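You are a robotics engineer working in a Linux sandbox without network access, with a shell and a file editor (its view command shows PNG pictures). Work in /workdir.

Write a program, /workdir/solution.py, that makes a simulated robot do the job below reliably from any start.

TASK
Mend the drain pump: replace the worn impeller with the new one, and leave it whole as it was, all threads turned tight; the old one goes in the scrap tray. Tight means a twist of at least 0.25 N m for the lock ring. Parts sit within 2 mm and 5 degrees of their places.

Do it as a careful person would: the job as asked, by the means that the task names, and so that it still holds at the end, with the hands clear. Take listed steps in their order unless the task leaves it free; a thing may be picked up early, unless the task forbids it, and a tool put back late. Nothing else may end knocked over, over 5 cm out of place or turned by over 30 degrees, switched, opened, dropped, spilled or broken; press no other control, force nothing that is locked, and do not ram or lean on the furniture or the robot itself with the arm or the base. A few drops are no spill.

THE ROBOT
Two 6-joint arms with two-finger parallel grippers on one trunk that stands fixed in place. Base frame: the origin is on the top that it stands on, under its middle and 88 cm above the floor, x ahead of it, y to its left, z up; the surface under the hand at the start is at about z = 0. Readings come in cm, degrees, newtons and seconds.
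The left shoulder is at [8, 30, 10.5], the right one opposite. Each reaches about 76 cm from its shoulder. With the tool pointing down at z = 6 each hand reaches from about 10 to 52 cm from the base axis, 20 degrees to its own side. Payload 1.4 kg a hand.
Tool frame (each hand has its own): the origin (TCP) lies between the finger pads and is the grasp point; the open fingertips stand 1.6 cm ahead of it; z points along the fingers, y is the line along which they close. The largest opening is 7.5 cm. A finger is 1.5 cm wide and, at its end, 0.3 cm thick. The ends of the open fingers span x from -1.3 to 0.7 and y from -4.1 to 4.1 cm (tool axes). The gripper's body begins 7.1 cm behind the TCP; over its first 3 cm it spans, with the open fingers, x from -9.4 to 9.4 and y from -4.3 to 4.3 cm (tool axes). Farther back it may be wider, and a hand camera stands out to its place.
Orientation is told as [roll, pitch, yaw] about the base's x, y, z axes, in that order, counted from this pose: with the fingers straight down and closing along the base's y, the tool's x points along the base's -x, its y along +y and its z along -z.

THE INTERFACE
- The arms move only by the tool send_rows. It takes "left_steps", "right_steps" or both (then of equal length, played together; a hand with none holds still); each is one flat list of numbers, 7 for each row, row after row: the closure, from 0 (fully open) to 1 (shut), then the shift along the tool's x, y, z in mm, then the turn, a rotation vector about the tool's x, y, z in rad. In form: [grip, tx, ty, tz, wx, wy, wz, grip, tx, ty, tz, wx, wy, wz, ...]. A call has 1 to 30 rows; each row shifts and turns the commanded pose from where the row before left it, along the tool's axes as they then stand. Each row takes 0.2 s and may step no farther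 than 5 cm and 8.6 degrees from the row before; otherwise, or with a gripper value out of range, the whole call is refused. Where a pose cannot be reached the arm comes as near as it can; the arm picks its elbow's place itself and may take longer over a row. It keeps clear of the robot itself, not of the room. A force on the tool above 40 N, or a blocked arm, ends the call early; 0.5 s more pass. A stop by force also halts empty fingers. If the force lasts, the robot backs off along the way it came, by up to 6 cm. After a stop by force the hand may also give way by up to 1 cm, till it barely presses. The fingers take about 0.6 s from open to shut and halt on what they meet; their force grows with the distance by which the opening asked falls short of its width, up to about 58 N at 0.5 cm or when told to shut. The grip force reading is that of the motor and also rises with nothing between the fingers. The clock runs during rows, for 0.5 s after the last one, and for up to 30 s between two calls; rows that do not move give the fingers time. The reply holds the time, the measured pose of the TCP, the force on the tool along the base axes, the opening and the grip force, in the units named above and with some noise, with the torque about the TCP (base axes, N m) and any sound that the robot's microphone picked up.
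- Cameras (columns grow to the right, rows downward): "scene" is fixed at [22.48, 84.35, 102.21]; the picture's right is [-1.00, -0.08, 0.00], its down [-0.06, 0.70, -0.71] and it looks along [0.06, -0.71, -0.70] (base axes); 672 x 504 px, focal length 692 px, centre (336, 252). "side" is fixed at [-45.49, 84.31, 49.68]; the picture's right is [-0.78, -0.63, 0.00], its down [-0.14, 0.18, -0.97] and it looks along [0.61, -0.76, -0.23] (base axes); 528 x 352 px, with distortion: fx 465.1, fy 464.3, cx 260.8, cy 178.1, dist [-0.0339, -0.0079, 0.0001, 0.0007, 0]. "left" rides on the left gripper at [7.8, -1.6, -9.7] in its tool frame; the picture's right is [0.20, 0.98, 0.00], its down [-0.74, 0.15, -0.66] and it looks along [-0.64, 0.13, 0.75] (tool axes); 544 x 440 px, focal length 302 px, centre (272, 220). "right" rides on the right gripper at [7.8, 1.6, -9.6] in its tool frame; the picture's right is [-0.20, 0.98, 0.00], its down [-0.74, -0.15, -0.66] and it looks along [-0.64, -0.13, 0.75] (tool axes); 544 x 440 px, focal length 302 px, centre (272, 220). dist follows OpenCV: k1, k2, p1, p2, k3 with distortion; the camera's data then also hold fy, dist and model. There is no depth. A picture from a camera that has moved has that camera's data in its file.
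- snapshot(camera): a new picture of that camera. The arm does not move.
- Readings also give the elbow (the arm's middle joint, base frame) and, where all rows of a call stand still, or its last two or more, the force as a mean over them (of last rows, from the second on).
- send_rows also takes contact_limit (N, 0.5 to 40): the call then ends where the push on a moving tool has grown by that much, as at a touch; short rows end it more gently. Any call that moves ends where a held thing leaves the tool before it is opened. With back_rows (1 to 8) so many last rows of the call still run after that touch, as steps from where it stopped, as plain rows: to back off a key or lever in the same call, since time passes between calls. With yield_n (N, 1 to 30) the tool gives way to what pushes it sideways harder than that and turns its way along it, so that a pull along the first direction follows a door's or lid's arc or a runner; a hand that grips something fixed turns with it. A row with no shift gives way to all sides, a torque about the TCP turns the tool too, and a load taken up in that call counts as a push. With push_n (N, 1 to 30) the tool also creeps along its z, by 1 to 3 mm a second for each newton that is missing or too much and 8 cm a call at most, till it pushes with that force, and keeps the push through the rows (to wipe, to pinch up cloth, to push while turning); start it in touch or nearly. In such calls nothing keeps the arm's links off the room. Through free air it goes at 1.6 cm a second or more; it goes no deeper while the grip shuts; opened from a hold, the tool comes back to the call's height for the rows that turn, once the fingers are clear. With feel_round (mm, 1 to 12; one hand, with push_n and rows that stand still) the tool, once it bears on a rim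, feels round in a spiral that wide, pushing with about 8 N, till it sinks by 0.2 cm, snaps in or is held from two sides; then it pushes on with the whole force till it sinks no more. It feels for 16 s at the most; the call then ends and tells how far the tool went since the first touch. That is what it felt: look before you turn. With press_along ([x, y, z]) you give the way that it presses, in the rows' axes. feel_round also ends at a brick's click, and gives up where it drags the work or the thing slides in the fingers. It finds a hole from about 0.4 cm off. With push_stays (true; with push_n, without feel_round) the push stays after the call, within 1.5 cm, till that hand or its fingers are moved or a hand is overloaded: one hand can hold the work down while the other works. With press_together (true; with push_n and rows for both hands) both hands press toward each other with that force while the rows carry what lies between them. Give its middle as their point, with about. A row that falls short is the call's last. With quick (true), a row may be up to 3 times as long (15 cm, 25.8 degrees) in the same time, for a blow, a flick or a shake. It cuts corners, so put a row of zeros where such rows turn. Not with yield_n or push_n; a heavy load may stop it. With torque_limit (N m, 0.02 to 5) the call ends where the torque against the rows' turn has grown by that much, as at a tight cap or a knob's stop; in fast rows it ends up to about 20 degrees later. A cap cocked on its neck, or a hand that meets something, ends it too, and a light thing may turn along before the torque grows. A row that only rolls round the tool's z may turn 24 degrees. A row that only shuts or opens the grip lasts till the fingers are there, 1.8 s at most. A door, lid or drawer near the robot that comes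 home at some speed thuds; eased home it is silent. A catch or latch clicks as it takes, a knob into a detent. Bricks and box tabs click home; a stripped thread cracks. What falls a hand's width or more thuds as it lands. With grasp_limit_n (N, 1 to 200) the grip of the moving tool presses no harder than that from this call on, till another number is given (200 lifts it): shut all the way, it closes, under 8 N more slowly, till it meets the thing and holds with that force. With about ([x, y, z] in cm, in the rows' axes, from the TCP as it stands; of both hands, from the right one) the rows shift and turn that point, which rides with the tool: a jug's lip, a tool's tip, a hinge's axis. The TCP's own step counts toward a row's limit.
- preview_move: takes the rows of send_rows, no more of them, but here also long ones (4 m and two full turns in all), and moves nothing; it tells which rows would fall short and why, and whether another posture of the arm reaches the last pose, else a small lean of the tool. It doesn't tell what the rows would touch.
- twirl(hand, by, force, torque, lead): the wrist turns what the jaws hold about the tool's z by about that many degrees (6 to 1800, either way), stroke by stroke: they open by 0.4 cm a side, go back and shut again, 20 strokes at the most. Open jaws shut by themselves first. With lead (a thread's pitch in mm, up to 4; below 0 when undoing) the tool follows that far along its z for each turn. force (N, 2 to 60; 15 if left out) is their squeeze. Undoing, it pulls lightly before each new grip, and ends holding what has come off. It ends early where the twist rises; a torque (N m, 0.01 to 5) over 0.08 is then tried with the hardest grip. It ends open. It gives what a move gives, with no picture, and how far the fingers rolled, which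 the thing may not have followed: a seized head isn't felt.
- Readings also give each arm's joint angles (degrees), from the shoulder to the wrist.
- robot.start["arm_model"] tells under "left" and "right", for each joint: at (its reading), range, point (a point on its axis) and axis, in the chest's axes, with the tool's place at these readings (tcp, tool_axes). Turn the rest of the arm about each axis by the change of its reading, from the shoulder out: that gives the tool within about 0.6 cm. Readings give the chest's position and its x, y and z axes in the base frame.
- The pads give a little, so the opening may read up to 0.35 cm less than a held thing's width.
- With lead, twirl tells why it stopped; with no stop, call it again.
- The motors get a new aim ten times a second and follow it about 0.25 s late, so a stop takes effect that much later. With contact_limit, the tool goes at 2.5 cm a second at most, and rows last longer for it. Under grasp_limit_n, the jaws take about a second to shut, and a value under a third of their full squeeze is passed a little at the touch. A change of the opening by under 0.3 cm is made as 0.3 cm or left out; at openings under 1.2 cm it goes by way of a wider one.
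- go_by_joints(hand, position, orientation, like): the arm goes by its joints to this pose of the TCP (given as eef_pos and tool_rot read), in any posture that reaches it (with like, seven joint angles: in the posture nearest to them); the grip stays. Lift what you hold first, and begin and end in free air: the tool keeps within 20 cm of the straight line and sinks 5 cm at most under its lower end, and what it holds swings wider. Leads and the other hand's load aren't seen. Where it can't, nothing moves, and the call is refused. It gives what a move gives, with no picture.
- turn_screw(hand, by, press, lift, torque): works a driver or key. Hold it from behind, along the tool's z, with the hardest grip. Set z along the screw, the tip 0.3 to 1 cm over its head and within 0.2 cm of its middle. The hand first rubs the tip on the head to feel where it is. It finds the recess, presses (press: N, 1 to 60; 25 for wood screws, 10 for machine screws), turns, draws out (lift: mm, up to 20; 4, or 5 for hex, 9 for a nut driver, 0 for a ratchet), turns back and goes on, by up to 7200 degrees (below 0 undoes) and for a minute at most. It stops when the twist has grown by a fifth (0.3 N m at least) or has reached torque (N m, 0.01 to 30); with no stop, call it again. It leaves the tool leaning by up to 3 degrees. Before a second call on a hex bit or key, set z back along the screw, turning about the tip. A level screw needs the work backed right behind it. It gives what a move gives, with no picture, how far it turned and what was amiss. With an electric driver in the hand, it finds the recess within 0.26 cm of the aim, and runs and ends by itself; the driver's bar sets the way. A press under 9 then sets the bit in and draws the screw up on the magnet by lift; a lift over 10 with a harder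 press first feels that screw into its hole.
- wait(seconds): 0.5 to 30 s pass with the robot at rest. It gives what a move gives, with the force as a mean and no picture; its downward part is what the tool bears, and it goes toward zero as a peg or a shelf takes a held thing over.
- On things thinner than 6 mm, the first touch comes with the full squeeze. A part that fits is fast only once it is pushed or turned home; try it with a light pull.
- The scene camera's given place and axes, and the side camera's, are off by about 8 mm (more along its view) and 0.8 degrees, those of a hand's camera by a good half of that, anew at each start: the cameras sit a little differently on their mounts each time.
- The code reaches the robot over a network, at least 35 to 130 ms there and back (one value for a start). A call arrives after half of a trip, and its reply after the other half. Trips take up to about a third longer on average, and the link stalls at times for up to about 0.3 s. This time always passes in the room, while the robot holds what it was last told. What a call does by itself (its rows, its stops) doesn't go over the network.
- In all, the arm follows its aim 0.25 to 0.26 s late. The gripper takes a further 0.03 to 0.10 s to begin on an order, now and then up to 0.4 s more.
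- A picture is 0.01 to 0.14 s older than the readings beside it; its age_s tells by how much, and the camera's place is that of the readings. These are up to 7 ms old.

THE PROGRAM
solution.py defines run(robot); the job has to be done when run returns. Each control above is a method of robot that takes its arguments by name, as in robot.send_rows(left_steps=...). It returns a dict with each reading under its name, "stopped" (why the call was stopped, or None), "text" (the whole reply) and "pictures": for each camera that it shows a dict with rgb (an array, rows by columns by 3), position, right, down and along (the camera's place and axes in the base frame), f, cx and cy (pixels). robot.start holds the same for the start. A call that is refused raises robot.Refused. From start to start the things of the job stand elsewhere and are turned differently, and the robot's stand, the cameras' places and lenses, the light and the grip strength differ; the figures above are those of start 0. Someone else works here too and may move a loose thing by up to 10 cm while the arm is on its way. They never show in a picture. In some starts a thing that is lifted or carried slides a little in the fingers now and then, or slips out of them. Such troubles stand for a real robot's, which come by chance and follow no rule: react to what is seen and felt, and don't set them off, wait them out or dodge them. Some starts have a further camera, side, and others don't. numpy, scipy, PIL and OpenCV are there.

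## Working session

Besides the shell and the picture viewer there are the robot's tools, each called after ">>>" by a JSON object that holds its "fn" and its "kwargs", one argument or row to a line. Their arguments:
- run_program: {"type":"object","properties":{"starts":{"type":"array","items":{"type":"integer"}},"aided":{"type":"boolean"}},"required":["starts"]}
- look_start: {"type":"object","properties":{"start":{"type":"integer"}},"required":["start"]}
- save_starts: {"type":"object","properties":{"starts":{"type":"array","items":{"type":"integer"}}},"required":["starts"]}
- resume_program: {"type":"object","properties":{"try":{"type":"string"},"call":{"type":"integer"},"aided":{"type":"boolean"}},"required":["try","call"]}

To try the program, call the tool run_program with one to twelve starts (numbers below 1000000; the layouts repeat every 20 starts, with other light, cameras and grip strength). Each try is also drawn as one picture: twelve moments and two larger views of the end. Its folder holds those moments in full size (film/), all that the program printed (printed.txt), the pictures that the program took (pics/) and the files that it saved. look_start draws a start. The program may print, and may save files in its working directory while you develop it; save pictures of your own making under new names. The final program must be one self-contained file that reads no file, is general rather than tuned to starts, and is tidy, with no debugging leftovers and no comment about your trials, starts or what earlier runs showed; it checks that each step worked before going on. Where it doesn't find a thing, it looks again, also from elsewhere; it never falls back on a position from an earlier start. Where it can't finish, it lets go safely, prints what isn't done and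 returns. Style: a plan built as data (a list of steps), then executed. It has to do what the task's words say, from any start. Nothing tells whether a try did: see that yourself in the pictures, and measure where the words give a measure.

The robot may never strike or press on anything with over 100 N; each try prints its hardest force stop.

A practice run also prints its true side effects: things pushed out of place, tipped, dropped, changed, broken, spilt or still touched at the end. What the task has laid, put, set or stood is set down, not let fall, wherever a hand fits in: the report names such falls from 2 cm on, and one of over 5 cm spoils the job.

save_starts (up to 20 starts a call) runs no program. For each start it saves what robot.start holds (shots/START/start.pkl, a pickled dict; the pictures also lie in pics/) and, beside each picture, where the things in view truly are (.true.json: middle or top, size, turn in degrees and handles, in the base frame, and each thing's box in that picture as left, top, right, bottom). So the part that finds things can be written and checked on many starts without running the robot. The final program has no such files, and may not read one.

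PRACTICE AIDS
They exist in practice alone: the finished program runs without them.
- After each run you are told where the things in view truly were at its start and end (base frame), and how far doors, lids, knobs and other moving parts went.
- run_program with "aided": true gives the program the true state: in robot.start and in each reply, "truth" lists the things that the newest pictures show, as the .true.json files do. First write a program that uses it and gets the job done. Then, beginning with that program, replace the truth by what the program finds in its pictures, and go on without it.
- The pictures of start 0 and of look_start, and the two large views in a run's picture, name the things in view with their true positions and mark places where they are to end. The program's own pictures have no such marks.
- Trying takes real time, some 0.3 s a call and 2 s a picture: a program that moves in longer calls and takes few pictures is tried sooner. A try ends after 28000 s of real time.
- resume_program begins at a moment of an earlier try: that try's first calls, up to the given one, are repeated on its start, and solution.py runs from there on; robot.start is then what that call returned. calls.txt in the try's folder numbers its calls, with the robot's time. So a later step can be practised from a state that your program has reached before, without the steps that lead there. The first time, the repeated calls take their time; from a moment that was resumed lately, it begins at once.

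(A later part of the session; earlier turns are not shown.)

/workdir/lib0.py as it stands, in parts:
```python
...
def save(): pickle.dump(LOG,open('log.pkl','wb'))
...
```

>>> {"fn": "run_program", "kwargs": {
  "starts": [60100,61102,62104,63107,64108,65111,66113,67114,68115,69119]
}}

```text
start 60100: the program ran to its end; ended at 576 s after 374 calls; force stops 0; side effects: none; picture: runs/059_start60100/film.png
truly, at the start (base frame, cm): coin trap middle [32.0, -10.0, 11.6], turned -90.0 degrees; inlet cover middle [32.0, -10.0, 13.0], turned -90.0 degrees; new impeller middle [31.5, 12.6, 2.7], turned -76.0 degrees; lock ring middle [32.0, -10.0, 11.0], turned -90.0 degrees; scrap top [39.0, -30.0, 1.3], turned -90.0 degrees; scrap tray middle [39.0, -30.0, 2.0], turned -90.0 degrees; wringer crank middle [34.5, 42.0, 14.5], turned to 0.0 degrees (shut 0.0, open 360.0); wringer top roller middle [33.0, 42.0, 19.9], turned to -0.0 degrees (shut 0.0, open 360.0); scrubbing brush middle [55.0, -40.0, 2.0], turned -165.0 degrees; drain pump middle [32.0, -10.0, 5.9], turned -90.0 degrees; pump board middle [33.0, -10.0, 1.0], turned -90.0 degrees; crank washer crank middle [25.0, -46.0, 21.9], turned to -0.0 degrees (shut 0.0, open 360.0); pump leaflet middle [60.0, -10.9, 14.3], turned -91.0 degrees; soap bar middle [58.0, -54.0, 1.7], turned -110.0 degrees; crank washer middle [25.0, -67.2, 12.0], turned 90.0 degrees
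truly, at the end (base frame, cm): coin trap middle [31.9, -10.0, 11.6], turned -94.0 degrees; inlet cover middle [31.9, -10.0, 13.0], turned -85.0 degrees; new impeller middle [31.9, -10.0, 10.3], turned -131.0 degrees; lock ring middle [31.9, -10.0, 11.0], turned -61.0 degrees; worn impeller middle [38.9, -30.1, 3.1], turned -125.0 degrees; scrap top [39.0, -30.0, 1.3], turned -90.0 degrees; crank washer crank middle [25.0, -46.0, 21.9], turned to -0.0 degrees (shut 0.0, open 360.0); wringer top roller middle [33.0, 42.0, 19.9], turned to -0.0 degrees (shut 0.0, open 360.0); wringer crank middle [34.5, 42.0, 14.5], turned to 0.0 degrees (shut 0.0, open 360.0); scrap tray middle [39.0, -30.0, 2.0], turned -90.0 degrees; drain pump middle [31.9, -10.0, 5.9], turned -90.0 degrees; pump board middle [33.0, -10.0, 1.0], turned -90.0 degrees; scrubbing brush middle [55.0, -40.0, 2.0], turned -165.0 degrees; crank washer middle [25.0, -67.2, 12.0], turned 90.0 degrees; pump leaflet middle [60.0, -10.9, 14.3], turned -91.0 degrees; soap bar middle [58.0, -54.0, 1.7], turned -110.0 degrees
truly, parts that move: wringer crank turns from 0 (shut) to 360 (open) degrees: 0 at the start, 0 to 0 on the way, 0 at the end; wringer top roller turns from 0 (shut) to 360 (open) degrees: -0 at the start, -0 to -0 on the way, -0 at the end; crank washer crank turns from 0 (shut) to 360 (open) degrees: -0 at the start, -0 to -0 on the way, -0 at the end
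find the pump
find the scrap tray
measure the left hand against the pump
find the new impeller
undo the lock ring
set the lock ring aside
set the inlet cover aside
set the coin trap aside
put the worn impeller in the scrap tray
fit the new impeller
fit the coin trap
fit the inlet cover
  the inlet cover does not go home
put the lock ring on
turn the lock ring tight
  the twist on the lock ring reads 1.04 N m
see that the worn impeller lies in the scrap tray
clear the hands
The pump is mended.

start 61102: the program ran to its end; ended at 695 s after 431 calls; force stops 0; side effects: none; picture: runs/059_start61102/film.png
truly, at the start (base frame, cm): coin trap middle [32.0, -5.0, 11.6], turned -90.0 degrees; inlet cover middle [32.0, -5.0, 13.0], turned -90.0 degrees; new impeller middle [33.3, 7.9, 2.7], turned -94.0 degrees; lock ring middle [32.0, -5.0, 11.0], turned -90.0 degrees; scrap top [39.0, -25.0, 1.3], turned -90.0 degrees; scrap tray middle [39.0, -25.0, 2.0], turned -90.0 degrees; wringer crank middle [34.5, 47.0, 14.5], turned to 0.0 degrees (shut 0.0, open 360.0); scrubbing brush middle [55.0, -35.0, 2.0], turned -165.0 degrees; wringer top roller middle [33.0, 47.0, 19.9], turned to -0.0 degrees (shut 0.0, open 360.0); crank washer crank middle [25.0, -41.0, 21.9], turned to -0.0 degrees (shut 0.0, open 360.0); drain pump middle [32.0, -5.0, 5.9], turned -90.0 degrees; pump board middle [33.0, -5.0, 1.0], turned -90.0 degrees; soap bar middle [58.0, -49.0, 1.7], turned -110.0 degrees; pump leaflet middle [57.0, -5.0, 14.3], turned -90.0 degrees; crank washer middle [25.0, -62.2, 12.0], turned 90.0 degrees
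truly, at the end (base frame, cm): coin trap middle [32.0, -5.0, 11.6], turned -117.0 degrees; inlet cover middle [32.0, -5.1, 13.0], turned -100.0 degrees; new impeller middle [32.0, -5.0, 10.3], turned -108.0 degrees; lock ring middle [32.0, -5.0, 11.0], turned -72.0 degrees; worn impeller middle [39.0, -25.2, 3.1], turned -126.0 degrees; scrap top [39.0, -25.0, 1.3], turned -90.0 degrees; crank washer crank middle [25.0, -41.0, 21.9], turned to -0.0 degrees (shut 0.0, open 360.0); wringer top roller middle [33.0, 47.0, 19.9], turned to -0.0 degrees (shut 0.0, open 360.0); wringer crank middle [34.5, 47.0, 14.5], turned to 0.0 degrees (shut 0.0, open 360.0); scrap tray middle [39.0, -25.0, 2.0], turned -90.0 degrees; drain pump middle [32.0, -5.0, 5.9], turned -90.0 degrees; pump board middle [33.0, -5.0, 1.0], turned -90.0 degrees; scrubbing brush middle [55.0, -35.0, 2.0], turned -165.0 degrees; pump leaflet middle [57.0, -5.0, 14.3], turned -90.0 degrees; crank washer middle [25.0, -62.2, 12.0], turned 90.0 degrees; soap bar middle [58.0, -49.0, 1.7], turned -110.0 degrees
truly, parts that move: wringer crank turns from 0 (shut) to 360 (open) degrees: 0 at the start, 0 to 0 on the way, 0 at the end; wringer top roller turns from 0 (shut) to 360 (open) degrees: -0 at the start, -0 to -0 on the way, -0 at the end; crank washer crank turns from 0 (shut) to 360 (open) degrees: -0 at the start, -0 to -0 on the way, -0 at the end
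find the pump
find the scrap tray
measure the left hand against the pump
find the new impeller
undo the lock ring
set the lock ring aside
set the inlet cover aside
set the coin trap aside
put the worn impeller in the scrap tray
fit the new impeller
fit the coin trap
  the coin trap is not where it was
fit the inlet cover
put the lock ring on
turn the lock ring tight
  the twist on the lock ring reads 0.13 N m
  the twist on the lock ring reads 0.11 N m
  the twist on the lock ring reads 1.08 N m
see that the worn impeller lies in the scrap tray
clear the hands
The pump is mended.

start 62104: the program ran to its end; ended at 629 s after 385 calls; force stops 0; side effects: none; picture: runs/059_start62104/film.png
truly, at the start (base frame, cm): coin trap middle [32.0, -5.0, 11.6], turned -90.0 degrees; inlet cover middle [32.0, -5.0, 13.0], turned -90.0 degrees; new impeller middle [28.7, 8.4, 2.7], turned -109.0 degrees; lock ring middle [32.0, -5.0, 11.0], turned -90.0 degrees; scrap top [39.0, -25.0, 1.3], turned -90.0 degrees; scrap tray middle [39.0, -25.0, 2.0], turned -90.0 degrees; wringer crank middle [34.5, 47.0, 14.5], turned to 0.0 degrees (shut 0.0, open 360.0); scrubbing brush middle [55.0, -35.0, 2.0], turned -165.0 degrees; wringer top roller middle [33.0, 47.0, 19.9], turned to -0.0 degrees (shut 0.0, open 360.0); crank washer crank middle [25.0, -41.0, 21.9], turned to -0.0 degrees (shut 0.0, open 360.0); drain pump middle [32.0, -5.0, 5.9], turned -90.0 degrees; pump board middle [33.0, -5.0, 1.0], turned -90.0 degrees; soap bar middle [58.0, -49.0, 1.7], turned -110.0 degrees; pump leaflet middle [60.2, -6.9, 14.3], turned -90.0 degrees; crank washer middle [25.0, -62.2, 12.0], turned 90.0 degrees; crank washer paddle middle [25.0, -63.0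, 5.2], turned to -0.0 degrees (shut 0.0, open 360.0)
truly, at the end (base frame, cm): coin trap middle [31.9, -5.0, 11.6], turned -92.0 degrees; inlet cover middle [32.0, -5.0, 13.0], turned -130.0 degrees; new impeller middle [32.0, -5.0, 10.3], turned -119.0 degrees; lock ring middle [32.0, -5.0, 11.0], turned -71.0 degrees; worn impeller middle [38.9, -25.1, 3.1], turned -125.0 degrees; scrap top [39.0, -25.0, 1.3], turned -90.0 degrees; crank washer crank middle [25.0, -41.0, 21.9], turned to -0.0 degrees (shut 0.0, open 360.0); wringer top roller middle [33.0, 47.0, 19.9], turned to -0.0 degrees (shut 0.0, open 360.0); wringer crank middle [34.5, 47.0, 14.5], turned to 0.0 degrees (shut 0.0, open 360.0); scrap tray middle [39.0, -25.0, 2.0], turned -90.0 degrees; drain pump middle [32.0, -5.0, 5.9], turned -91.0 degrees; pump board middle [33.0, -5.0, 1.0], turned -90.0 degrees; scrubbing brush middle [55.0, -35.0, 2.0], turned -165.0 degrees; pump leaflet middle [60.2, -6.9, 14.3], turned -90.0 degrees; crank washer middle [25.0, -62.2, 12.0], turned 90.0 degrees; soap bar middle [58.0, -49.0, 1.7], turned -110.0 degrees
truly, parts that move: wringer crank turns from 0 (shut) to 360 (open) degrees: 0 at the start, 0 to 0 on the way, 0 at the end; wringer top roller turns from 0 (shut) to 360 (open) degrees: -0 at the start, -0 to -0 on the way, -0 at the end; crank washer crank turns from 0 (shut) to 360 (open) degrees: -0 at the start, -0 to -0 on the way, -0 at the end; crank washer paddle turns from 0 (shut) to 360 (open) degrees: -0 at the start, -0 to -0 on the way, -0 at the end
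find the pump
find the scrap tray
measure the left hand against the pump
find the new impeller
undo the lock ring
set the lock ring aside
set the inlet cover aside
set the coin trap aside
put the worn impeller in the scrap tray
fit the new impeller
fit the coin trap
fit the inlet cover
put the lock ring on
turn the lock ring tight
  the twist on the lock ring reads 0.11 N m
  the twist on the lock ring reads 0.98 N m
see that the worn impeller lies in the scrap tray
clear the hands
The pump is mended.

start 63107: the program ran to its end; ended at 566 s after 363 calls; force stops 0; side effects: none; picture: runs/059_start63107/film.png
truly, at the start (base frame, cm): inlet cover middle [32.0, -5.0, 13.0], turned -90.0 degrees; new impeller middle [33.0, 18.1, 2.7], turned 30.0 degrees; lock ring middle [32.0, -5.0, 11.0], turned -90.0 degrees; scrap top [39.0, -25.0, 1.3], turned -90.0 degrees; scrap tray middle [39.0, -25.0, 2.0], turned -90.0 degrees; wringer crank middle [34.5, 47.0, 14.5], turned to 0.0 degrees (shut 0.0, open 360.0); scrubbing brush middle [55.0, -35.0, 2.0], turned -165.0 degrees; wringer top roller middle [33.0, 47.0, 19.9], turned to -0.0 degrees (shut 0.0, open 360.0); crank washer crank middle [25.0, -41.0, 21.9], turned to -0.0 degrees (shut 0.0, open 360.0); island cupboard drawer middle [46.2, 27.0, -14.3], slid to 0.0 (shut 0.0, open 42.0); drain pump middle [32.0, -5.0, 5.9], turned -90.0 degrees; pump leaflet middle [56.9, -7.0, 14.3], turned -90.0 degrees; pump board middle [33.0, -5.0, 1.0], turned -90.0 degrees; soap bar middle [58.0, -49.0, 1.7], turned -110.0 degrees; crank washer middle [25.0, -62.2, 12.0], turned 90.0 degrees
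truly, at the end (base frame, cm): inlet cover middle [32.0, -4.9, 13.0], turned -93.0 degrees; new impeller middle [32.0, -4.9, 10.3], turned -31.0 degrees; lock ring middle [32.0, -4.9, 11.0], turned -60.0 degrees; worn impeller middle [39.0, -25.2, 3.1], turned -127.0 degrees; scrap top [39.0, -25.0, 1.3], turned -90.0 degrees; crank washer crank middle [25.0, -41.0, 21.9], turned to -0.0 degrees (shut 0.0, open 360.0); wringer top roller middle [33.0, 47.0, 19.9], turned to -0.0 degrees (shut 0.0, open 360.0); wringer crank middle [34.5, 47.0, 14.5], turned to 0.0 degrees (shut 0.0, open 360.0); scrap tray middle [39.0, -25.0, 2.0], turned -90.0 degrees; drain pump middle [32.0, -4.9, 5.9], turned -91.0 degrees; pump board middle [33.0, -5.0, 1.0], turned -90.0 degrees; scrubbing brush middle [55.0, -35.0, 2.0], turned -165.0 degrees; pump leaflet middle [56.9, -7.0, 14.3], turned -90.0 degrees; crank washer middle [25.0, -62.2, 12.0], turned 90.0 degrees; island cupboard drawer middle [46.2, 27.0, -14.3], slid to 0.0 (shut 0.0, open 42.0); soap bar middle [58.0, -49.0, 1.7], turned -110.0 degrees
truly, parts that move: wringer crank turns from 0 (shut) to 360 (open) degrees: 0 at the start, 0 to 0 on the way, 0 at the end; wringer top roller turns from 0 (shut) to 360 (open) degrees: -0 at the start, -0 to -0 on the way, -0 at the end; crank washer crank turns from 0 (shut) to 360 (open) degrees: -0 at the start, -0 to -0 on the way, -0 at the end; island cupboard drawer slides from 0 (shut) to 420 (open) mm: 0 at the start, 0 to 0 on the way, 0 at the end
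find the pump
find the scrap tray
measure the left hand against the pump
find the new impeller
undo the lock ring
set the lock ring aside
set the inlet cover aside
set the coin trap aside
put the worn impeller in the scrap tray
fit the new impeller
fit the coin trap
fit the inlet cover
put the lock ring on
turn the lock ring tight
  the twist on the lock ring reads 1.17 N m
see that the worn impeller lies in the scrap tray
clear the hands
The pump is mended.

start 64108: the program ran to its end; ended at 573 s after 358 calls; force stops 0; side effects: none; picture: runs/059_start64108/film.png
truly, at the start (base frame, cm): coin trap middle [27.0, -5.0, 11.6], turned -90.0 degrees; inlet cover middle [27.0, -5.0, 13.0], turned -90.0 degrees; new impeller middle [29.1, 16.5, 2.7], turned -153.0 degrees; lock ring middle [27.0, -5.0, 11.0], turned -90.0 degrees; scrap top [34.0, -25.0, 1.3], turned -90.0 degrees; scrap tray middle [34.0, -25.0, 2.0], turned -90.0 degrees; scrubbing brush middle [50.0, -35.0, 2.0], turned -165.0 degrees; wringer crank middle [29.5, 47.0, 14.5], turned to 0.0 degrees (shut 0.0, open 360.0); crank washer crank middle [20.0, -41.0, 21.9], turned to -0.0 degrees (shut 0.0, open 360.0); soap bar middle [53.0, -49.0, 1.7], turned -110.0 degrees; pump leaflet middle [52.7, -6.0, 14.3], turned -89.0 degrees; drain pump middle [27.0, -5.0, 5.9], turned -90.0 degrees; pump board middle [28.0, -5.0, 1.0], turned -90.0 degrees; crank washer middle [20.0, -62.2, 12.0], turned 90.0 degrees
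truly, at the end (base frame, cm): coin trap middle [26.9, -5.0, 11.6], turned -93.0 degrees; inlet cover middle [27.0, -5.0, 13.0], turned -93.0 degrees; new impeller middle [27.0, -5.0, 10.3], turned 146.0 degrees; lock ring middle [27.0, -5.0, 11.0], turned -60.0 degrees; worn impeller middle [33.8, -25.3, 3.1], turned -131.0 degrees; scrap top [34.0, -25.0, 1.3], turned -90.0 degrees; crank washer crank middle [20.0, -41.0, 21.9], turned to -0.0 degrees (shut 0.0, open 360.0); wringer crank middle [29.5, 47.0, 14.5], turned to 0.0 degrees (shut 0.0, open 360.0); scrap tray middle [34.0, -25.0, 2.0], turned -90.0 degrees; drain pump middle [27.0, -5.0, 5.9], turned -90.0 degrees; pump board middle [28.0, -5.0, 1.0], turned -90.0 degrees; scrubbing brush middle [50.0, -35.0, 2.0], turned -165.0 degrees; pump leaflet middle [52.7, -6.0, 14.3], turned -89.0 degrees; crank washer middle [20.0, -62.2, 12.0], turned 90.0 degrees; soap bar middle [53.0, -49.0, 1.7], turned -110.0 degrees
truly, parts that move: wringer crank turns from 0 (shut) to 360 (open) degrees: 0 at the start, 0 to 0 on the way, 0 at the end; crank washer crank turns from 0 (shut) to 360 (open) degrees: -0 at the start, -0 to -0 on the way, -0 at the end; wringer top roller turns from 0 (shut) to 360 (open) degrees: -0 at the start, -0 to -0 on the way, -0 at the end
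find the pump
find the scrap tray
measure the left hand against the pump
find the new impeller
undo the lock ring
set the lock ring aside
set the inlet cover aside
set the coin trap aside
put the worn impeller in the scrap tray
fit the new impeller
fit the coin trap
fit the inlet cover
put the lock ring on
turn the lock ring tight
  the twist on the lock ring reads 1.10 N m
see that the worn impeller lies in the scrap tray
clear the hands
The pump is mended.

start 65111: the program ran to its end; ended at 580 s after 360 calls; force stops 0; side effects: none; picture: runs/059_start65111/film.png
truly, at the start (base frame, cm): inlet cover middle [27.0, -5.0, 13.0], turned -90.0 degrees; new impeller middle [27.9, 18.8, 2.7], turned -156.0 degrees; lock ring middle [27.0, -5.0, 11.0], turned -90.0 degrees; scrap top [34.0, -25.0, 1.3], turned -90.0 degrees; scrap tray middle [34.0, -25.0, 2.0], turned -90.0 degrees; pump leaflet middle [53.0, -7.8, 14.3], turned -88.0 degrees; scrubbing brush middle [50.0, -35.0, 2.0], turned -165.0 degrees; wringer crank middle [29.5, 47.0, 14.5], turned to 0.0 degrees (shut 0.0, open 360.0); wringer top roller middle [28.0, 47.0, 19.9], turned to -0.0 degrees (shut 0.0, open 360.0); drain pump middle [27.0, -5.0, 5.9], turned -90.0 degrees; pump board middle [28.0, -5.0, 1.0], turned -90.0 degrees; crank washer crank middle [20.0, -41.0, 21.9], turned to -0.0 degrees (shut 0.0, open 360.0); soap bar middle [53.0, -49.0, 1.7], turned -110.0 degrees; crank washer middle [20.0, -62.2, 12.0], turned 90.0 degrees
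truly, at the end (base frame, cm): coin trap middle [27.0, -4.9, 11.6], turned -91.0 degrees; inlet cover middle [27.0, -4.9, 13.0], turned -88.0 degrees; new impeller middle [26.9, -5.0, 10.3], turned 139.0 degrees; lock ring middle [26.9, -5.0, 11.0], turned -59.0 degrees; worn impeller middle [34.0, -25.2, 3.1], turned -129.0 degrees; scrap top [34.0, -25.0, 1.3], turned -90.0 degrees; crank washer crank middle [20.0, -41.0, 21.9], turned to -0.0 degrees (shut 0.0, open 360.0); wringer top roller middle [28.0, 47.0, 19.9], turned to -0.0 degrees (shut 0.0, open 360.0); wringer crank middle [29.5, 47.0, 14.5], turned to 0.0 degrees (shut 0.0, open 360.0); scrap tray middle [34.0, -25.0, 2.0], turned -90.0 degrees; drain pump middle [26.9, -5.0, 5.9], turned -91.0 degrees; pump board middle [28.0, -5.0, 1.0], turned -90.0 degrees; scrubbing brush middle [50.0, -35.0, 2.0], turned -165.0 degrees; pump leaflet middle [53.0, -7.8, 14.3], turned -88.0 degrees; crank washer middle [20.0, -62.2, 12.0], turned 90.0 degrees; soap bar middle [53.0, -49.0, 1.7], turned -110.0 degrees
truly, parts that move: wringer crank turns from 0 (shut) to 360 (open) degrees: 0 at the start, 0 to 0 on the way, 0 at the end; wringer top roller turns from 0 (shut) to 360 (open) degrees: -0 at the start, -0 to -0 on the way, -0 at the end; crank washer crank turns from 0 (shut) to 360 (open) degrees: -0 at the start, -0 to -0 on the way, -0 at the end
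find the pump
find the scrap tray
measure the left hand against the pump
find the new impeller
undo the lock ring
set the lock ring aside
set the inlet cover aside
set the coin trap aside
put the worn impeller in the scrap tray
fit the new impeller
fit the coin trap
fit the inlet cover
put the lock ring on
turn the lock ring tight
  the twist on the lock ring reads 1.08 N m
see that the worn impeller lies in the scrap tray
clear the hands
The pump is mended.

start 66113: the program ran to its end; ended at 561 s after 352 calls; force stops 0; side effects: none; picture: runs/059_start66113/film.png
truly, at the start (base frame, cm): coin trap middle [32.0, -5.0, 11.6], turned -90.0 degrees; inlet cover middle [32.0, -5.0, 13.0], turned -90.0 degrees; new impeller middle [28.9, 12.3, 2.7], turned 143.0 degrees; lock ring middle [32.0, -5.0, 11.0], turned -90.0 degrees; scrap top [39.0, -25.0, 1.3], turned -90.0 degrees; scrap tray middle [39.0, -25.0, 2.0], turned -90.0 degrees; wringer crank middle [34.5, 47.0, 14.5], turned to 0.0 degrees (shut 0.0, open 360.0); scrubbing brush middle [55.0, -35.0, 2.0], turned -165.0 degrees; wringer top roller middle [33.0, 47.0, 19.9], turned to -0.0 degrees (shut 0.0, open 360.0); crank washer crank middle [25.0, -41.0, 21.9], turned to -0.0 degrees (shut 0.0, open 360.0); drain pump middle [32.0, -5.0, 5.9], turned -90.0 degrees; pump board middle [33.0, -5.0, 1.0], turned -90.0 degrees; soap bar middle [58.0, -49.0, 1.7], turned -110.0 degrees; pump leaflet middle [58.3, -6.3, 14.3], turned -93.0 degrees; crank washer middle [25.0, -62.2, 12.0], turned 90.0 degrees
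truly, at the end (base frame, cm): coin trap middle [32.0, -4.9, 11.6], turned -75.0 degrees; inlet cover middle [32.0, -5.0, 13.0], turned -33.0 degrees; new impeller middle [32.0, -4.9, 10.3], turned 126.0 degrees; lock ring middle [32.0, -4.9, 11.0], turned -62.0 degrees; worn impeller middle [38.9, -25.3, 3.1], turned -125.0 degrees; scrap top [39.0, -25.0, 1.3], turned -90.0 degrees; crank washer crank middle [25.0, -41.0, 21.9], turned to -0.0 degrees (shut 0.0, open 360.0); wringer top roller middle [33.0, 47.0, 19.9], turned to -0.0 degrees (shut 0.0, open 360.0); wringer crank middle [34.5, 47.0, 14.5], turned to 0.0 degrees (shut 0.0, open 360.0); scrap tray middle [39.0, -25.0, 2.0], turned -90.0 degrees; drain pump middle [32.0, -4.9, 5.9], turned -91.0 degrees; pump board middle [33.0, -5.0, 1.0], turned -90.0 degrees; scrubbing brush middle [55.0, -35.0, 2.0], turned -165.0 degrees; crank washer middle [25.0, -62.2, 12.0], turned 90.0 degrees; pump leaflet middle [58.3, -6.3, 14.3], turned -93.0 degrees
truly, parts that move: wringer crank turns from 0 (shut) to 360 (open) degrees: 0 at the start, 0 to 0 on the way, 0 at the end; wringer top roller turns from 0 (shut) to 360 (open) degrees: -0 at the start, -0 to -0 on the way, -0 at the end; crank washer crank turns from 0 (shut) to 360 (open) degrees: -0 at the start, -0 to -0 on the way, -0 at the end
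find the pump
find the scrap tray
measure the left hand against the pump
find the new impeller
undo the lock ring
set the lock ring aside
set the inlet cover aside
set the coin trap aside
put the worn impeller in the scrap tray
fit the new impeller
fit the coin trap
  the coin trap is not where it was
fit the inlet cover
put the lock ring on
turn the lock ring tight
  the twist on the lock ring reads 1.05 N m
see that the worn impeller lies in the scrap tray
clear the hands
The pump is mended.

start 67114: the program ran to its end; ended at 670 s after 421 calls; force stops 0; side effects: none; picture: runs/059_start67114/film.png
truly, at the start (base frame, cm): inlet cover middle [32.0, -5.0, 13.0], turned -90.0 degrees; new impeller middle [33.1, 19.3, 2.7], turned -179.0 degrees; lock ring middle [32.0, -5.0, 11.0], turned -90.0 degrees; scrap top [39.0, -25.0, 1.3], turned -90.0 degrees; scrap tray middle [39.0, -25.0, 2.0], turned -90.0 degrees; wringer crank middle [34.5, 47.0, 14.5], turned to 0.0 degrees (shut 0.0, open 360.0); scrubbing brush middle [55.0, -35.0, 2.0], turned -165.0 degrees; wringer top roller middle [33.0, 47.0, 19.9], turned to -0.0 degrees (shut 0.0, open 360.0); crank washer crank middle [25.0, -41.0, 21.9], turned to -0.0 degrees (shut 0.0, open 360.0); island cupboard drawer middle [46.2, 27.0, -14.3], slid to 0.0 (shut 0.0, open 42.0); drain pump middle [32.0, -5.0, 5.9], turned -90.0 degrees; pump board middle [33.0, -5.0, 1.0], turned -90.0 degrees; soap bar middle [58.0, -49.0, 1.7], turned -110.0 degrees; pump leaflet middle [57.0, -5.0, 14.3], turned -90.0 degrees; crank washer middle [25.0, -62.2, 12.0], turned 90.0 degrees
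truly, at the end (base frame, cm): inlet cover middle [32.0, -4.9, 13.0], turned -94.0 degrees; new impeller middle [32.0, -4.9, 10.3], turned 121.0 degrees; lock ring middle [32.0, -4.9, 11.0], turned -51.0 degrees; worn impeller middle [38.9, -25.2, 3.1], turned -123.0 degrees; scrap top [39.0, -25.0, 1.3], turned -90.0 degrees; crank washer crank middle [25.0, -41.0, 21.9], turned to -0.0 degrees (shut 0.0, open 360.0); wringer top roller middle [33.0, 47.0, 19.9], turned to -0.0 degrees (shut 0.0, open 360.0); wringer crank middle [34.5, 47.0, 14.5], turned to 0.0 degrees (shut 0.0, open 360.0); scrap tray middle [39.0, -25.0, 2.0], turned -90.0 degrees; drain pump middle [32.0, -4.9, 5.9], turned -91.0 degrees; pump board middle [33.0, -5.0, 1.0], turned -90.0 degrees; scrubbing brush middle [55.0, -35.0, 2.0], turned -165.0 degrees; pump leaflet middle [57.0, -5.0, 14.3], turned -90.0 degrees; crank washer middle [25.0, -62.2, 12.0], turned 90.0 degrees; island cupboard drawer middle [46.2, 27.0, -14.3], slid to 0.0 (shut 0.0, open 42.0); soap bar middle [58.0, -49.0, 1.7], turned -110.0 degrees
truly, parts that move: wringer crank turns from 0 (shut) to 360 (open) degrees: 0 at the start, 0 to 0 on the way, 0 at the end; wringer top roller turns from 0 (shut) to 360 (open) degrees: -0 at the start, -0 to -0 on the way, -0 at the end; crank washer crank turns from 0 (shut) to 360 (open) degrees: -0 at the start, -0 to -0 on the way, -0 at the end; island cupboard drawer slides from 0 (shut) to 420 (open) mm: 0 at the start, 0 to 0 on the way, 0 at the end
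find the pump
find the scrap tray
measure the left hand against the pump
find the new impeller
undo the lock ring
set the lock ring aside
set the inlet cover aside
set the coin trap aside
put the worn impeller in the scrap tray
fit the new impeller
  the new impeller is not where it was
fit the coin trap
fit the inlet cover
put the lock ring on
turn the lock ring tight
  the twist on the lock ring reads 0.10 N m
  the twist on the lock ring reads 0.12 N m
  the twist on the lock ring reads 0.98 N m
see that the worn impeller lies in the scrap tray
clear the hands
The pump is mended.

start 68115: the program ran to its end; ended at 608 s after 398 calls; force stops 0; side effects: none; picture: runs/059_start68115/film.png
truly, at the start (base frame, cm): inlet cover middle [32.0, -5.0, 13.0], turned -90.0 degrees; new impeller middle [33.8, 17.7, 2.7], turned 36.0 degrees; lock ring middle [32.0, -5.0, 11.0], turned -90.0 degrees; scrap top [39.0, -25.0, 1.3], turned -90.0 degrees; scrap tray middle [39.0, -25.0, 2.0], turned -90.0 degrees; wringer crank middle [34.5, 47.0, 14.5], turned to 0.0 degrees (shut 0.0, open 360.0); scrubbing brush middle [55.0, -35.0, 2.0], turned -165.0 degrees; wringer top roller middle [33.0, 47.0, 19.9], turned to -0.0 degrees (shut 0.0, open 360.0); crank washer crank middle [25.0, -41.0, 21.9], turned to -0.0 degrees (shut 0.0, open 360.0); island cupboard drawer middle [46.2, 27.0, -14.3], slid to 0.0 (shut 0.0, open 42.0); drain pump middle [32.0, -5.0, 5.9], turned -90.0 degrees; pump board middle [33.0, -5.0, 1.0], turned -90.0 degrees; soap bar middle [58.0, -49.0, 1.7], turned -110.0 degrees; pump leaflet middle [59.7, -7.5, 14.3], turned -88.0 degrees; crank washer middle [25.0, -62.2, 12.0], turned 90.0 degrees
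truly, at the end (base frame, cm): coin trap middle [32.1, -4.9, 11.6], turned -91.0 degrees; inlet cover middle [32.0, -4.9, 13.0], turned -92.0 degrees; new impeller middle [32.0, -4.9, 10.3], turned -22.0 degrees; lock ring middle [32.0, -4.9, 11.0], turned -62.0 degrees; worn impeller middle [38.8, -25.2, 3.1], turned -127.0 degrees; scrap top [39.0, -25.0, 1.3], turned -90.0 degrees; crank washer crank middle [25.0, -41.0, 21.9], turned to -0.0 degrees (shut 0.0, open 360.0); wringer top roller middle [33.0, 47.0, 19.9], turned to -0.0 degrees (shut 0.0, open 360.0); wringer crank middle [34.5, 47.0, 14.5], turned to 0.0 degrees (shut 0.0, open 360.0); scrap tray middle [39.0, -25.0, 2.0], turned -90.0 degrees; drain pump middle [32.0, -4.9, 5.9], turned -91.0 degrees; pump board middle [33.0, -5.0, 1.0], turned -90.0 degrees; scrubbing brush middle [55.0, -35.0, 2.0], turned -165.0 degrees; crank washer middle [25.0, -62.2, 12.0], turned 90.0 degrees; pump leaflet middle [59.7, -7.5, 14.3], turned -88.0 degrees; island cupboard drawer middle [46.2, 27.0, -14.3], slid to 0.0 (shut 0.0, open 42.0)
truly, parts that move: wringer crank turns from 0 (shut) to 360 (open) degrees: 0 at the start, 0 to 0 on the way, 0 at the end; wringer top roller turns from 0 (shut) to 360 (open) degrees: -0 at the start, -0 to -0 on the way, -0 at the end; crank washer crank turns from 0 (shut) to 360 (open) degrees: -0 at the start, -0 to -0 on the way, -0 at the end; island cupboard drawer slides from 0 (shut) to 420 (open) mm: 0 at the start, 0 to 0 on the way, 0 at the end
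find the pump
find the scrap tray
measure the left hand against the pump
find the new impeller
undo the lock ring
set the lock ring aside
set the inlet cover aside
set the coin trap aside
put the worn impeller in the scrap tray
fit the new impeller
fit the coin trap
fit the inlet cover
put the lock ring on
turn the lock ring tight
  the twist on the lock ring reads 0.12 N m
  the twist on the lock ring reads 0.99 N m
see that the worn impeller lies in the scrap tray
clear the hands
The pump is mended.

start 69119: the program ran to its end; ended at 594 s after 363 calls; force stops 0; side effects: none; picture: runs/059_start69119/film.png
truly, at the start (base frame, cm): inlet cover middle [32.0, -5.0, 13.0], turned -90.0 degrees; new impeller middle [33.3, 16.6, 2.7], turned 36.0 degrees; lock ring middle [32.0, -5.0, 11.0], turned -90.0 degrees; scrap top [39.0, -25.0, 1.3], turned -90.0 degrees; scrap tray middle [39.0, -25.0, 2.0], turned -90.0 degrees; wringer crank middle [34.5, 47.0, 14.5], turned to 0.0 degrees (shut 0.0, open 360.0); scrubbing brush middle [55.0, -35.0, 2.0], turned -165.0 degrees; wringer top roller middle [33.0, 47.0, 19.9], turned to -0.0 degrees (shut 0.0, open 360.0); crank washer crank middle [25.0, -41.0, 21.9], turned to -0.0 degrees (shut 0.0, open 360.0); drain pump middle [32.0, -5.0, 5.9], turned -90.0 degrees; pump board middle [33.0, -5.0, 1.0], turned -90.0 degrees; soap bar middle [58.0, -49.0, 1.7], turned -110.0 degrees; pump leaflet middle [58.8, -5.8, 14.3], turned -95.0 degrees; drawer unit top drawer middle [46.2, -47.0, -14.3], slid to 0.0 (shut 0.0, open 42.0); crank washer middle [25.0, -62.2, 12.0], turned 90.0 degrees
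truly, at the end (base frame, cm): inlet cover middle [32.0, -4.9, 13.0], turned -79.0 degrees; new impeller middle [32.0, -4.9, 10.3], turned 7.0 degrees; lock ring middle [32.0, -4.9, 11.0], turned -53.0 degrees; worn impeller middle [38.8, -25.1, 3.1], turned -125.0 degrees; scrap top [39.0, -25.0, 1.3], turned -90.0 degrees; crank washer crank middle [25.0, -41.0, 21.9], turned to -0.0 degrees (shut 0.0, open 360.0); wringer top roller middle [33.0, 47.0, 19.9], turned to -0.0 degrees (shut 0.0, open 360.0); scrap tray middle [39.0, -25.0, 2.0], turned -90.0 degrees; drain pump middle [32.0, -4.9, 5.9], turned -91.0 degrees; pump board middle [33.0, -5.0, 1.0], turned -90.0 degrees; scrubbing brush middle [55.0, -35.0, 2.0], turned -165.0 degrees; crank washer middle [25.0, -62.2, 12.0], turned 90.0 degrees; pump leaflet middle [58.8, -5.8, 14.3], turned -95.0 degrees; soap bar middle [58.0, -49.0, 1.7], turned -110.0 degrees
truly, parts that move: wringer crank turns from 0 (shut) to 360 (open) degrees: 0 at the start, 0 to 0 on the way, 0 at the end; wringer top roller turns from 0 (shut) to 360 (open) degrees: -0 at the start, -0 to -0 on the way, -0 at the end; crank washer crank turns from 0 (shut) to 360 (open) degrees: -0 at the start, -0 to -0 on the way, -0 at the end; drawer unit top drawer slides from 0 (shut) to 420 (open) mm: 0 at the start, 0 to 0 on the way, 0 at the end
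find the pump
find the scrap tray
measure the left hand against the pump
find the new impeller
undo the lock ring
set the lock ring aside
set the inlet cover aside
set the coin trap aside
put the worn impeller in the scrap tray
fit the new impeller
fit the coin trap
fit the inlet cover
put the lock ring on
turn the lock ring tight
  the twist on the lock ring reads 1.03 N m
see that the worn impeller lies in the scrap tray
clear the hands
The pump is mended.
```

```bash
cd /workdir; cmp solution.py runs/059_start69119/solution.py && echo "solution.py is the validated file"; python - <<'E'
import glob
from PIL import Image,ImageDraw
runs=sorted(glob.glob('runs/059_*'))
W,H=300,300
sheet=Image.new('RGB',(W*5,H*4))
for i,r in enumerate(runs):
    fs=sorted(glob.glob(r+'/pics/*_right.png'))
    for k,(f,box) in enumerate(((fs[-2],(152,60,392,300)),(fs[-1],(152,0,544,392)))):
        im=Image.open(f).convert('RGB').crop(box).resize((W,H),Image.LANCZOS)
        ImageDraw.Draw(im).text((3,3),r.split('start')[1],fill=(255,0,255))
        sheet.paste(im,((i%5)*W,((i//5)*2+k)*H))
sheet.save('v/a.png')
E
```

```text
solution.py is the validated file
```

View /workdir/v/a.png

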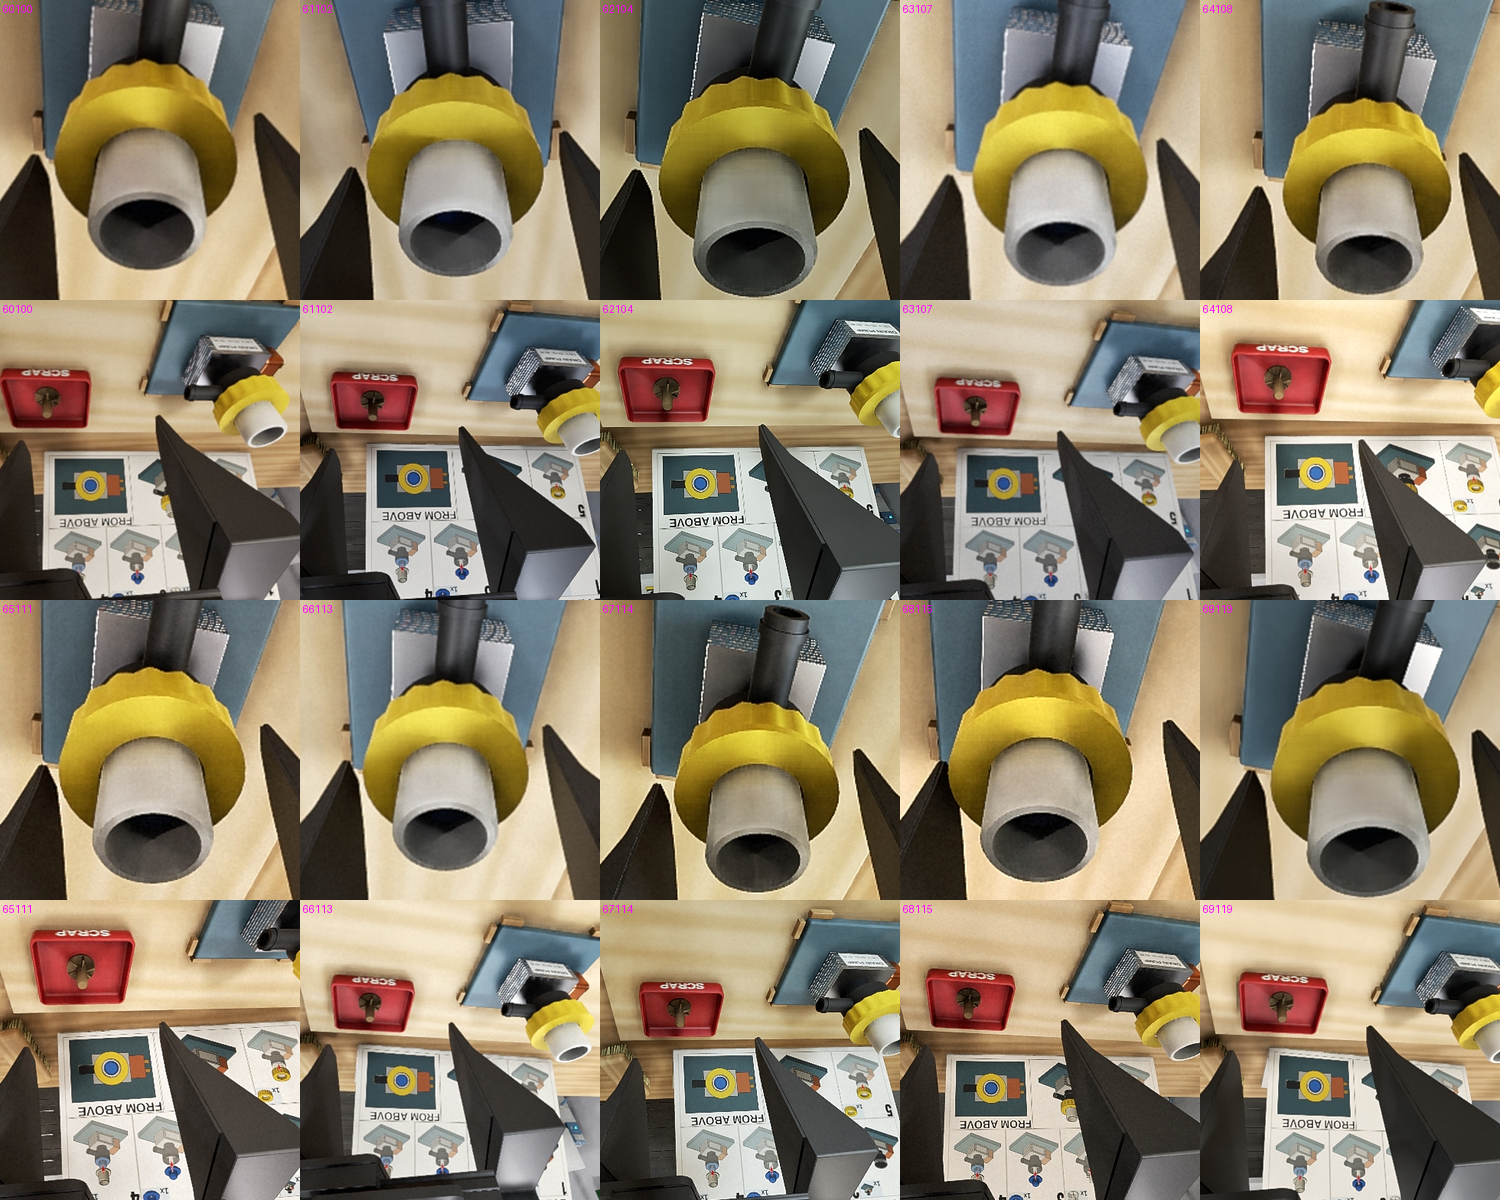

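```bash
cd /workdir && cmp solution.py core_v10.py && echo same && python -c "import ast;ast.parse(open('solution.py').read());print('parses')" && wc -l solution.py && cat sheet.py && ls -d */059* 059* 2>/dev/null; grep -n -i -E "truth|open\(|pickle|imwrite|\.save\(" solution.py
```

```text
same
parses
1194 solution.py
import sys,glob,os
from PIL import Image,ImageDraw
r,a,b=sys.argv[1],int(sys.argv[2]),int(sys.argv[3]);out=sys.argv[4] if len(sys.argv)>4 else 'v/a.png'
fs=[f for f in sorted(glob.glob('runs/'+r+'/pics/*.png')) if a<=int(os.path.basename(f)[:3])<=b]
W,H=326,264;C=5
sheet=Image.new('RGB',(W*C,H*((len(fs)+C-1)//C)))
for i,f in enumerate(fs):
    im=Image.open(f).convert('RGB').resize((W,H),Image.LANCZOS)
    ImageDraw.Draw(im).text((3,3),os.path.basename(f),fill=(255,0,255))
    sheet.paste(im,((i%C)*W,(i//C)*H))
sheet.save(out);print(len(fs))
runs/059_start60100
runs/059_start61102
runs/059_start62104
runs/059_start63107
runs/059_start64108
runs/059_start65111
runs/059_start66113
runs/059_start67114
runs/059_start68115
runs/059_start69119
```

```bash
cd /workdir && for s in 63107 67114 69119; do echo == $s; cat runs/059_start$s/printed.txt | tail -40; ls runs/059_start$s/pics/*.png | xargs -n1 basename | tr '\n' ' '; echo; ls runs/059_start$s; done
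```

```text
== 63107
find the pump
find the scrap tray
measure the left hand against the pump
find the new impeller
undo the lock ring
set the lock ring aside
set the inlet cover aside
set the coin trap aside
put the worn impeller in the scrap tray
fit the new impeller
fit the coin trap
fit the inlet cover
put the lock ring on
turn the lock ring tight
  the twist on the lock ring reads 1.17 N m
see that the worn impeller lies in the scrap tray
clear the hands
The pump is mended.
000_left.png 000_right.png 000_scene.png 000_side.png 002_right.png 003_right.png 006_right.png 010_left.png 011_left.png 013_left.png 017_right.png 020_right.png 022_right.png 024_right.png 035_right.png 045_right.png 055_right.png 065_right.png 075_right.png 085_right.png 095_right.png 097_right.png 099_right.png 101_right.png 103_right.png 108_right.png 111_right.png 120_right.png 122_right.png 124_right.png 126_right.png 129_right.png 131_right.png 135_right.png 138_right.png 145_right.png 148_right.png 150_right.png 152_right.png 154_right.png 158_right.png 161_right.png 168_right.png 171_right.png 173_right.png 175_right.png 177_right.png 179_right.png 184_right.png 186_right.png 194_right.png 197_left.png 199_left.png 201_left.png 203_left.png 209_left.png 211_left.png 213_left.png 215_left.png 217_left.png 220_left.png 229_left.png 233_right.png 235_right.png 237_right.png 239_right.png 241_right.png 243_right.png 249_right.png 251_right.png 253_right.png 255_right.png 257_right.png 261_right.png 263_right.png 265_right.png 268_right.png 270_right.png 275_right.png 277_right.png 279_right.png 281_right.png 283_right.png 285_right.png 288_right.png 292_right.png 294_right.png 296_right.png 298_right.png 300_right.png 306_right.png 308_right.png 310_right.png 312_right.png 314_right.png 317_right.png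 322_right.png 324_right.png 326_right.png 328_right.png 330_right.png 339_right.png 348_right.png 356_right.png 365_right.png 374_right.png 382_right.png 391_right.png 402_right.png 404_right.png 
calls.txt
film
film.png
pics
printed.txt
solution.py
== 67114
find the pump
find the scrap tray
measure the left hand against the pump
find the new impeller
undo the lock ring
set the lock ring aside
set the inlet cover aside
set the coin trap aside
put the worn impeller in the scrap tray
fit the new impeller
  the new impeller is not where it was
fit the coin trap
fit the inlet cover
put the lock ring on
turn the lock ring tight
  the twist on the lock ring reads 0.10 N m
  the twist on the lock ring reads 0.12 N m
  the twist on the lock ring reads 0.98 N m
see that the worn impeller lies in the scrap tray
clear the hands
The pump is mended.
000_left.png 000_right.png 000_scene.png 000_side.png 002_right.png 003_right.png 006_right.png 010_left.png 011_left.png 013_left.png 017_right.png 020_right.png 022_right.png 024_right.png 035_right.png 045_right.png 055_right.png 065_right.png 075_right.png 085_right.png 095_right.png 097_right.png 099_right.png 101_right.png 103_right.png 108_right.png 111_right.png 120_right.png 122_right.png 124_right.png 126_right.png 129_right.png 133_right.png 135_right.png 143_right.png 146_right.png 148_right.png 150_right.png 152_right.png 156_right.png 159_right.png 166_right.png 169_right.png 171_right.png 173_right.png 175_right.png 177_right.png 182_right.png 184_right.png 192_right.png 195_left.png 197_left.png 200_left.png 202_left.png 204_left.png 206_left.png 211_left.png 214_left.png 216_left.png 218_left.png 220_left.png 230_left.png 233_right.png 235_right.png 237_right.png 239_right.png 242_right.png 247_right.png 249_right.png 251_right.png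 253_right.png 255_right.png 257_right.png 262_right.png 264_right.png 266_right.png 268_right.png 270_right.png 276_right.png 278_right.png 280_right.png 282_right.png 284_right.png 286_right.png 290_right.png 292_right.png 295_right.png 297_right.png 299_right.png 304_right.png 306_right.png 308_right.png 310_right.png 314_right.png 318_right.png 320_right.png 322_right.png 324_right.png 326_right.png 335_right.png 344_right.png 373_right.png 382_right.png 391_right.png 399_right.png 408_right.png 437_right.png 446_right.png 454_right.png 463_right.png 466_right.png 
calls.txt
film
film.png
pics
printed.txt
solution.py
== 69119
find the pump
find the scrap tray
measure the left hand against the pump
find the new impeller
undo the lock ring
set the lock ring aside
set the inlet cover aside
set the coin trap aside
put the worn impeller in the scrap tray
fit the new impeller
fit the coin trap
fit the inlet cover
put the lock ring on
turn the lock ring tight
  the twist on the lock ring reads 1.03 N m
see that the worn impeller lies in the scrap tray
clear the hands
The pump is mended.
000_left.png 000_right.png 000_scene.png 000_side.png 002_right.png 003_right.png 006_right.png 010_left.png 011_left.png 013_left.png 017_right.png 020_right.png 022_right.png 024_right.png 035_right.png 045_right.png 055_right.png 065_right.png 075_right.png 085_right.png 095_right.png 097_right.png 099_right.png 101_right.png 104_right.png 108_right.png 111_right.png 119_right.png 121_right.png 123_right.png 125_right.png 127_right.png 132_right.png 135_right.png 142_right.png 145_right.png 147_right.png 149_right.png 151_right.png 155_right.png 158_right.png 165_right.png 168_right.png 170_right.png 172_right.png 174_right.png 176_right.png 181_right.png 183_right.png 191_right.png 194_left.png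 196_left.png 198_left.png 200_left.png 206_left.png 208_left.png 210_left.png 212_left.png 214_left.png 216_left.png 219_left.png 228_left.png 232_right.png 234_right.png 236_right.png 238_right.png 240_right.png 242_right.png 247_right.png 249_right.png 252_right.png 254_right.png 256_right.png 258_right.png 262_right.png 264_right.png 266_right.png 269_right.png 271_right.png 273_right.png 278_right.png 280_right.png 282_right.png 284_right.png 286_right.png 289_right.png 293_right.png 295_right.png 297_right.png 299_right.png 301_right.png 307_right.png 309_right.png 311_right.png 313_right.png 315_right.png 317_right.png 320_right.png 325_right.png 327_right.png 329_right.png 331_right.png 333_right.png 342_right.png 351_right.png 359_right.png 368_right.png 376_right.png 385_right.png 394_right.png 402_right.png 404_right.png 
calls.txt
film
film.png
pics
printed.txt
solution.py
```

```bash
cd /workdir && python - <<'E'
from PIL import Image,ImageDraw
sel={'63107':['229_left','233_right','263_right','265_right','285_right','288_right'],
     '67114':['230_left','233_right','264_right','266_right','286_right','290_right'],
     '69119':['228_left','232_right','264_right','266_right','286_right','289_right']}
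W,H=326,264
sh=Image.new('RGB',(W*6,H*3))
for r,(s,l) in enumerate(sel.items()):
    for c,n in enumerate(l):
        im=Image.open(f'runs/059_start{s}/pics/{n}.png').convert('RGB').resize((W,H),Image.LANCZOS)
        ImageDraw.Draw(im).text((3,3),s+' '+n,fill=(255,0,255))
        sh.paste(im,(c*W,r*H))
sh.save('v/trapcheck.png')
E
```

```text
(no output)
```

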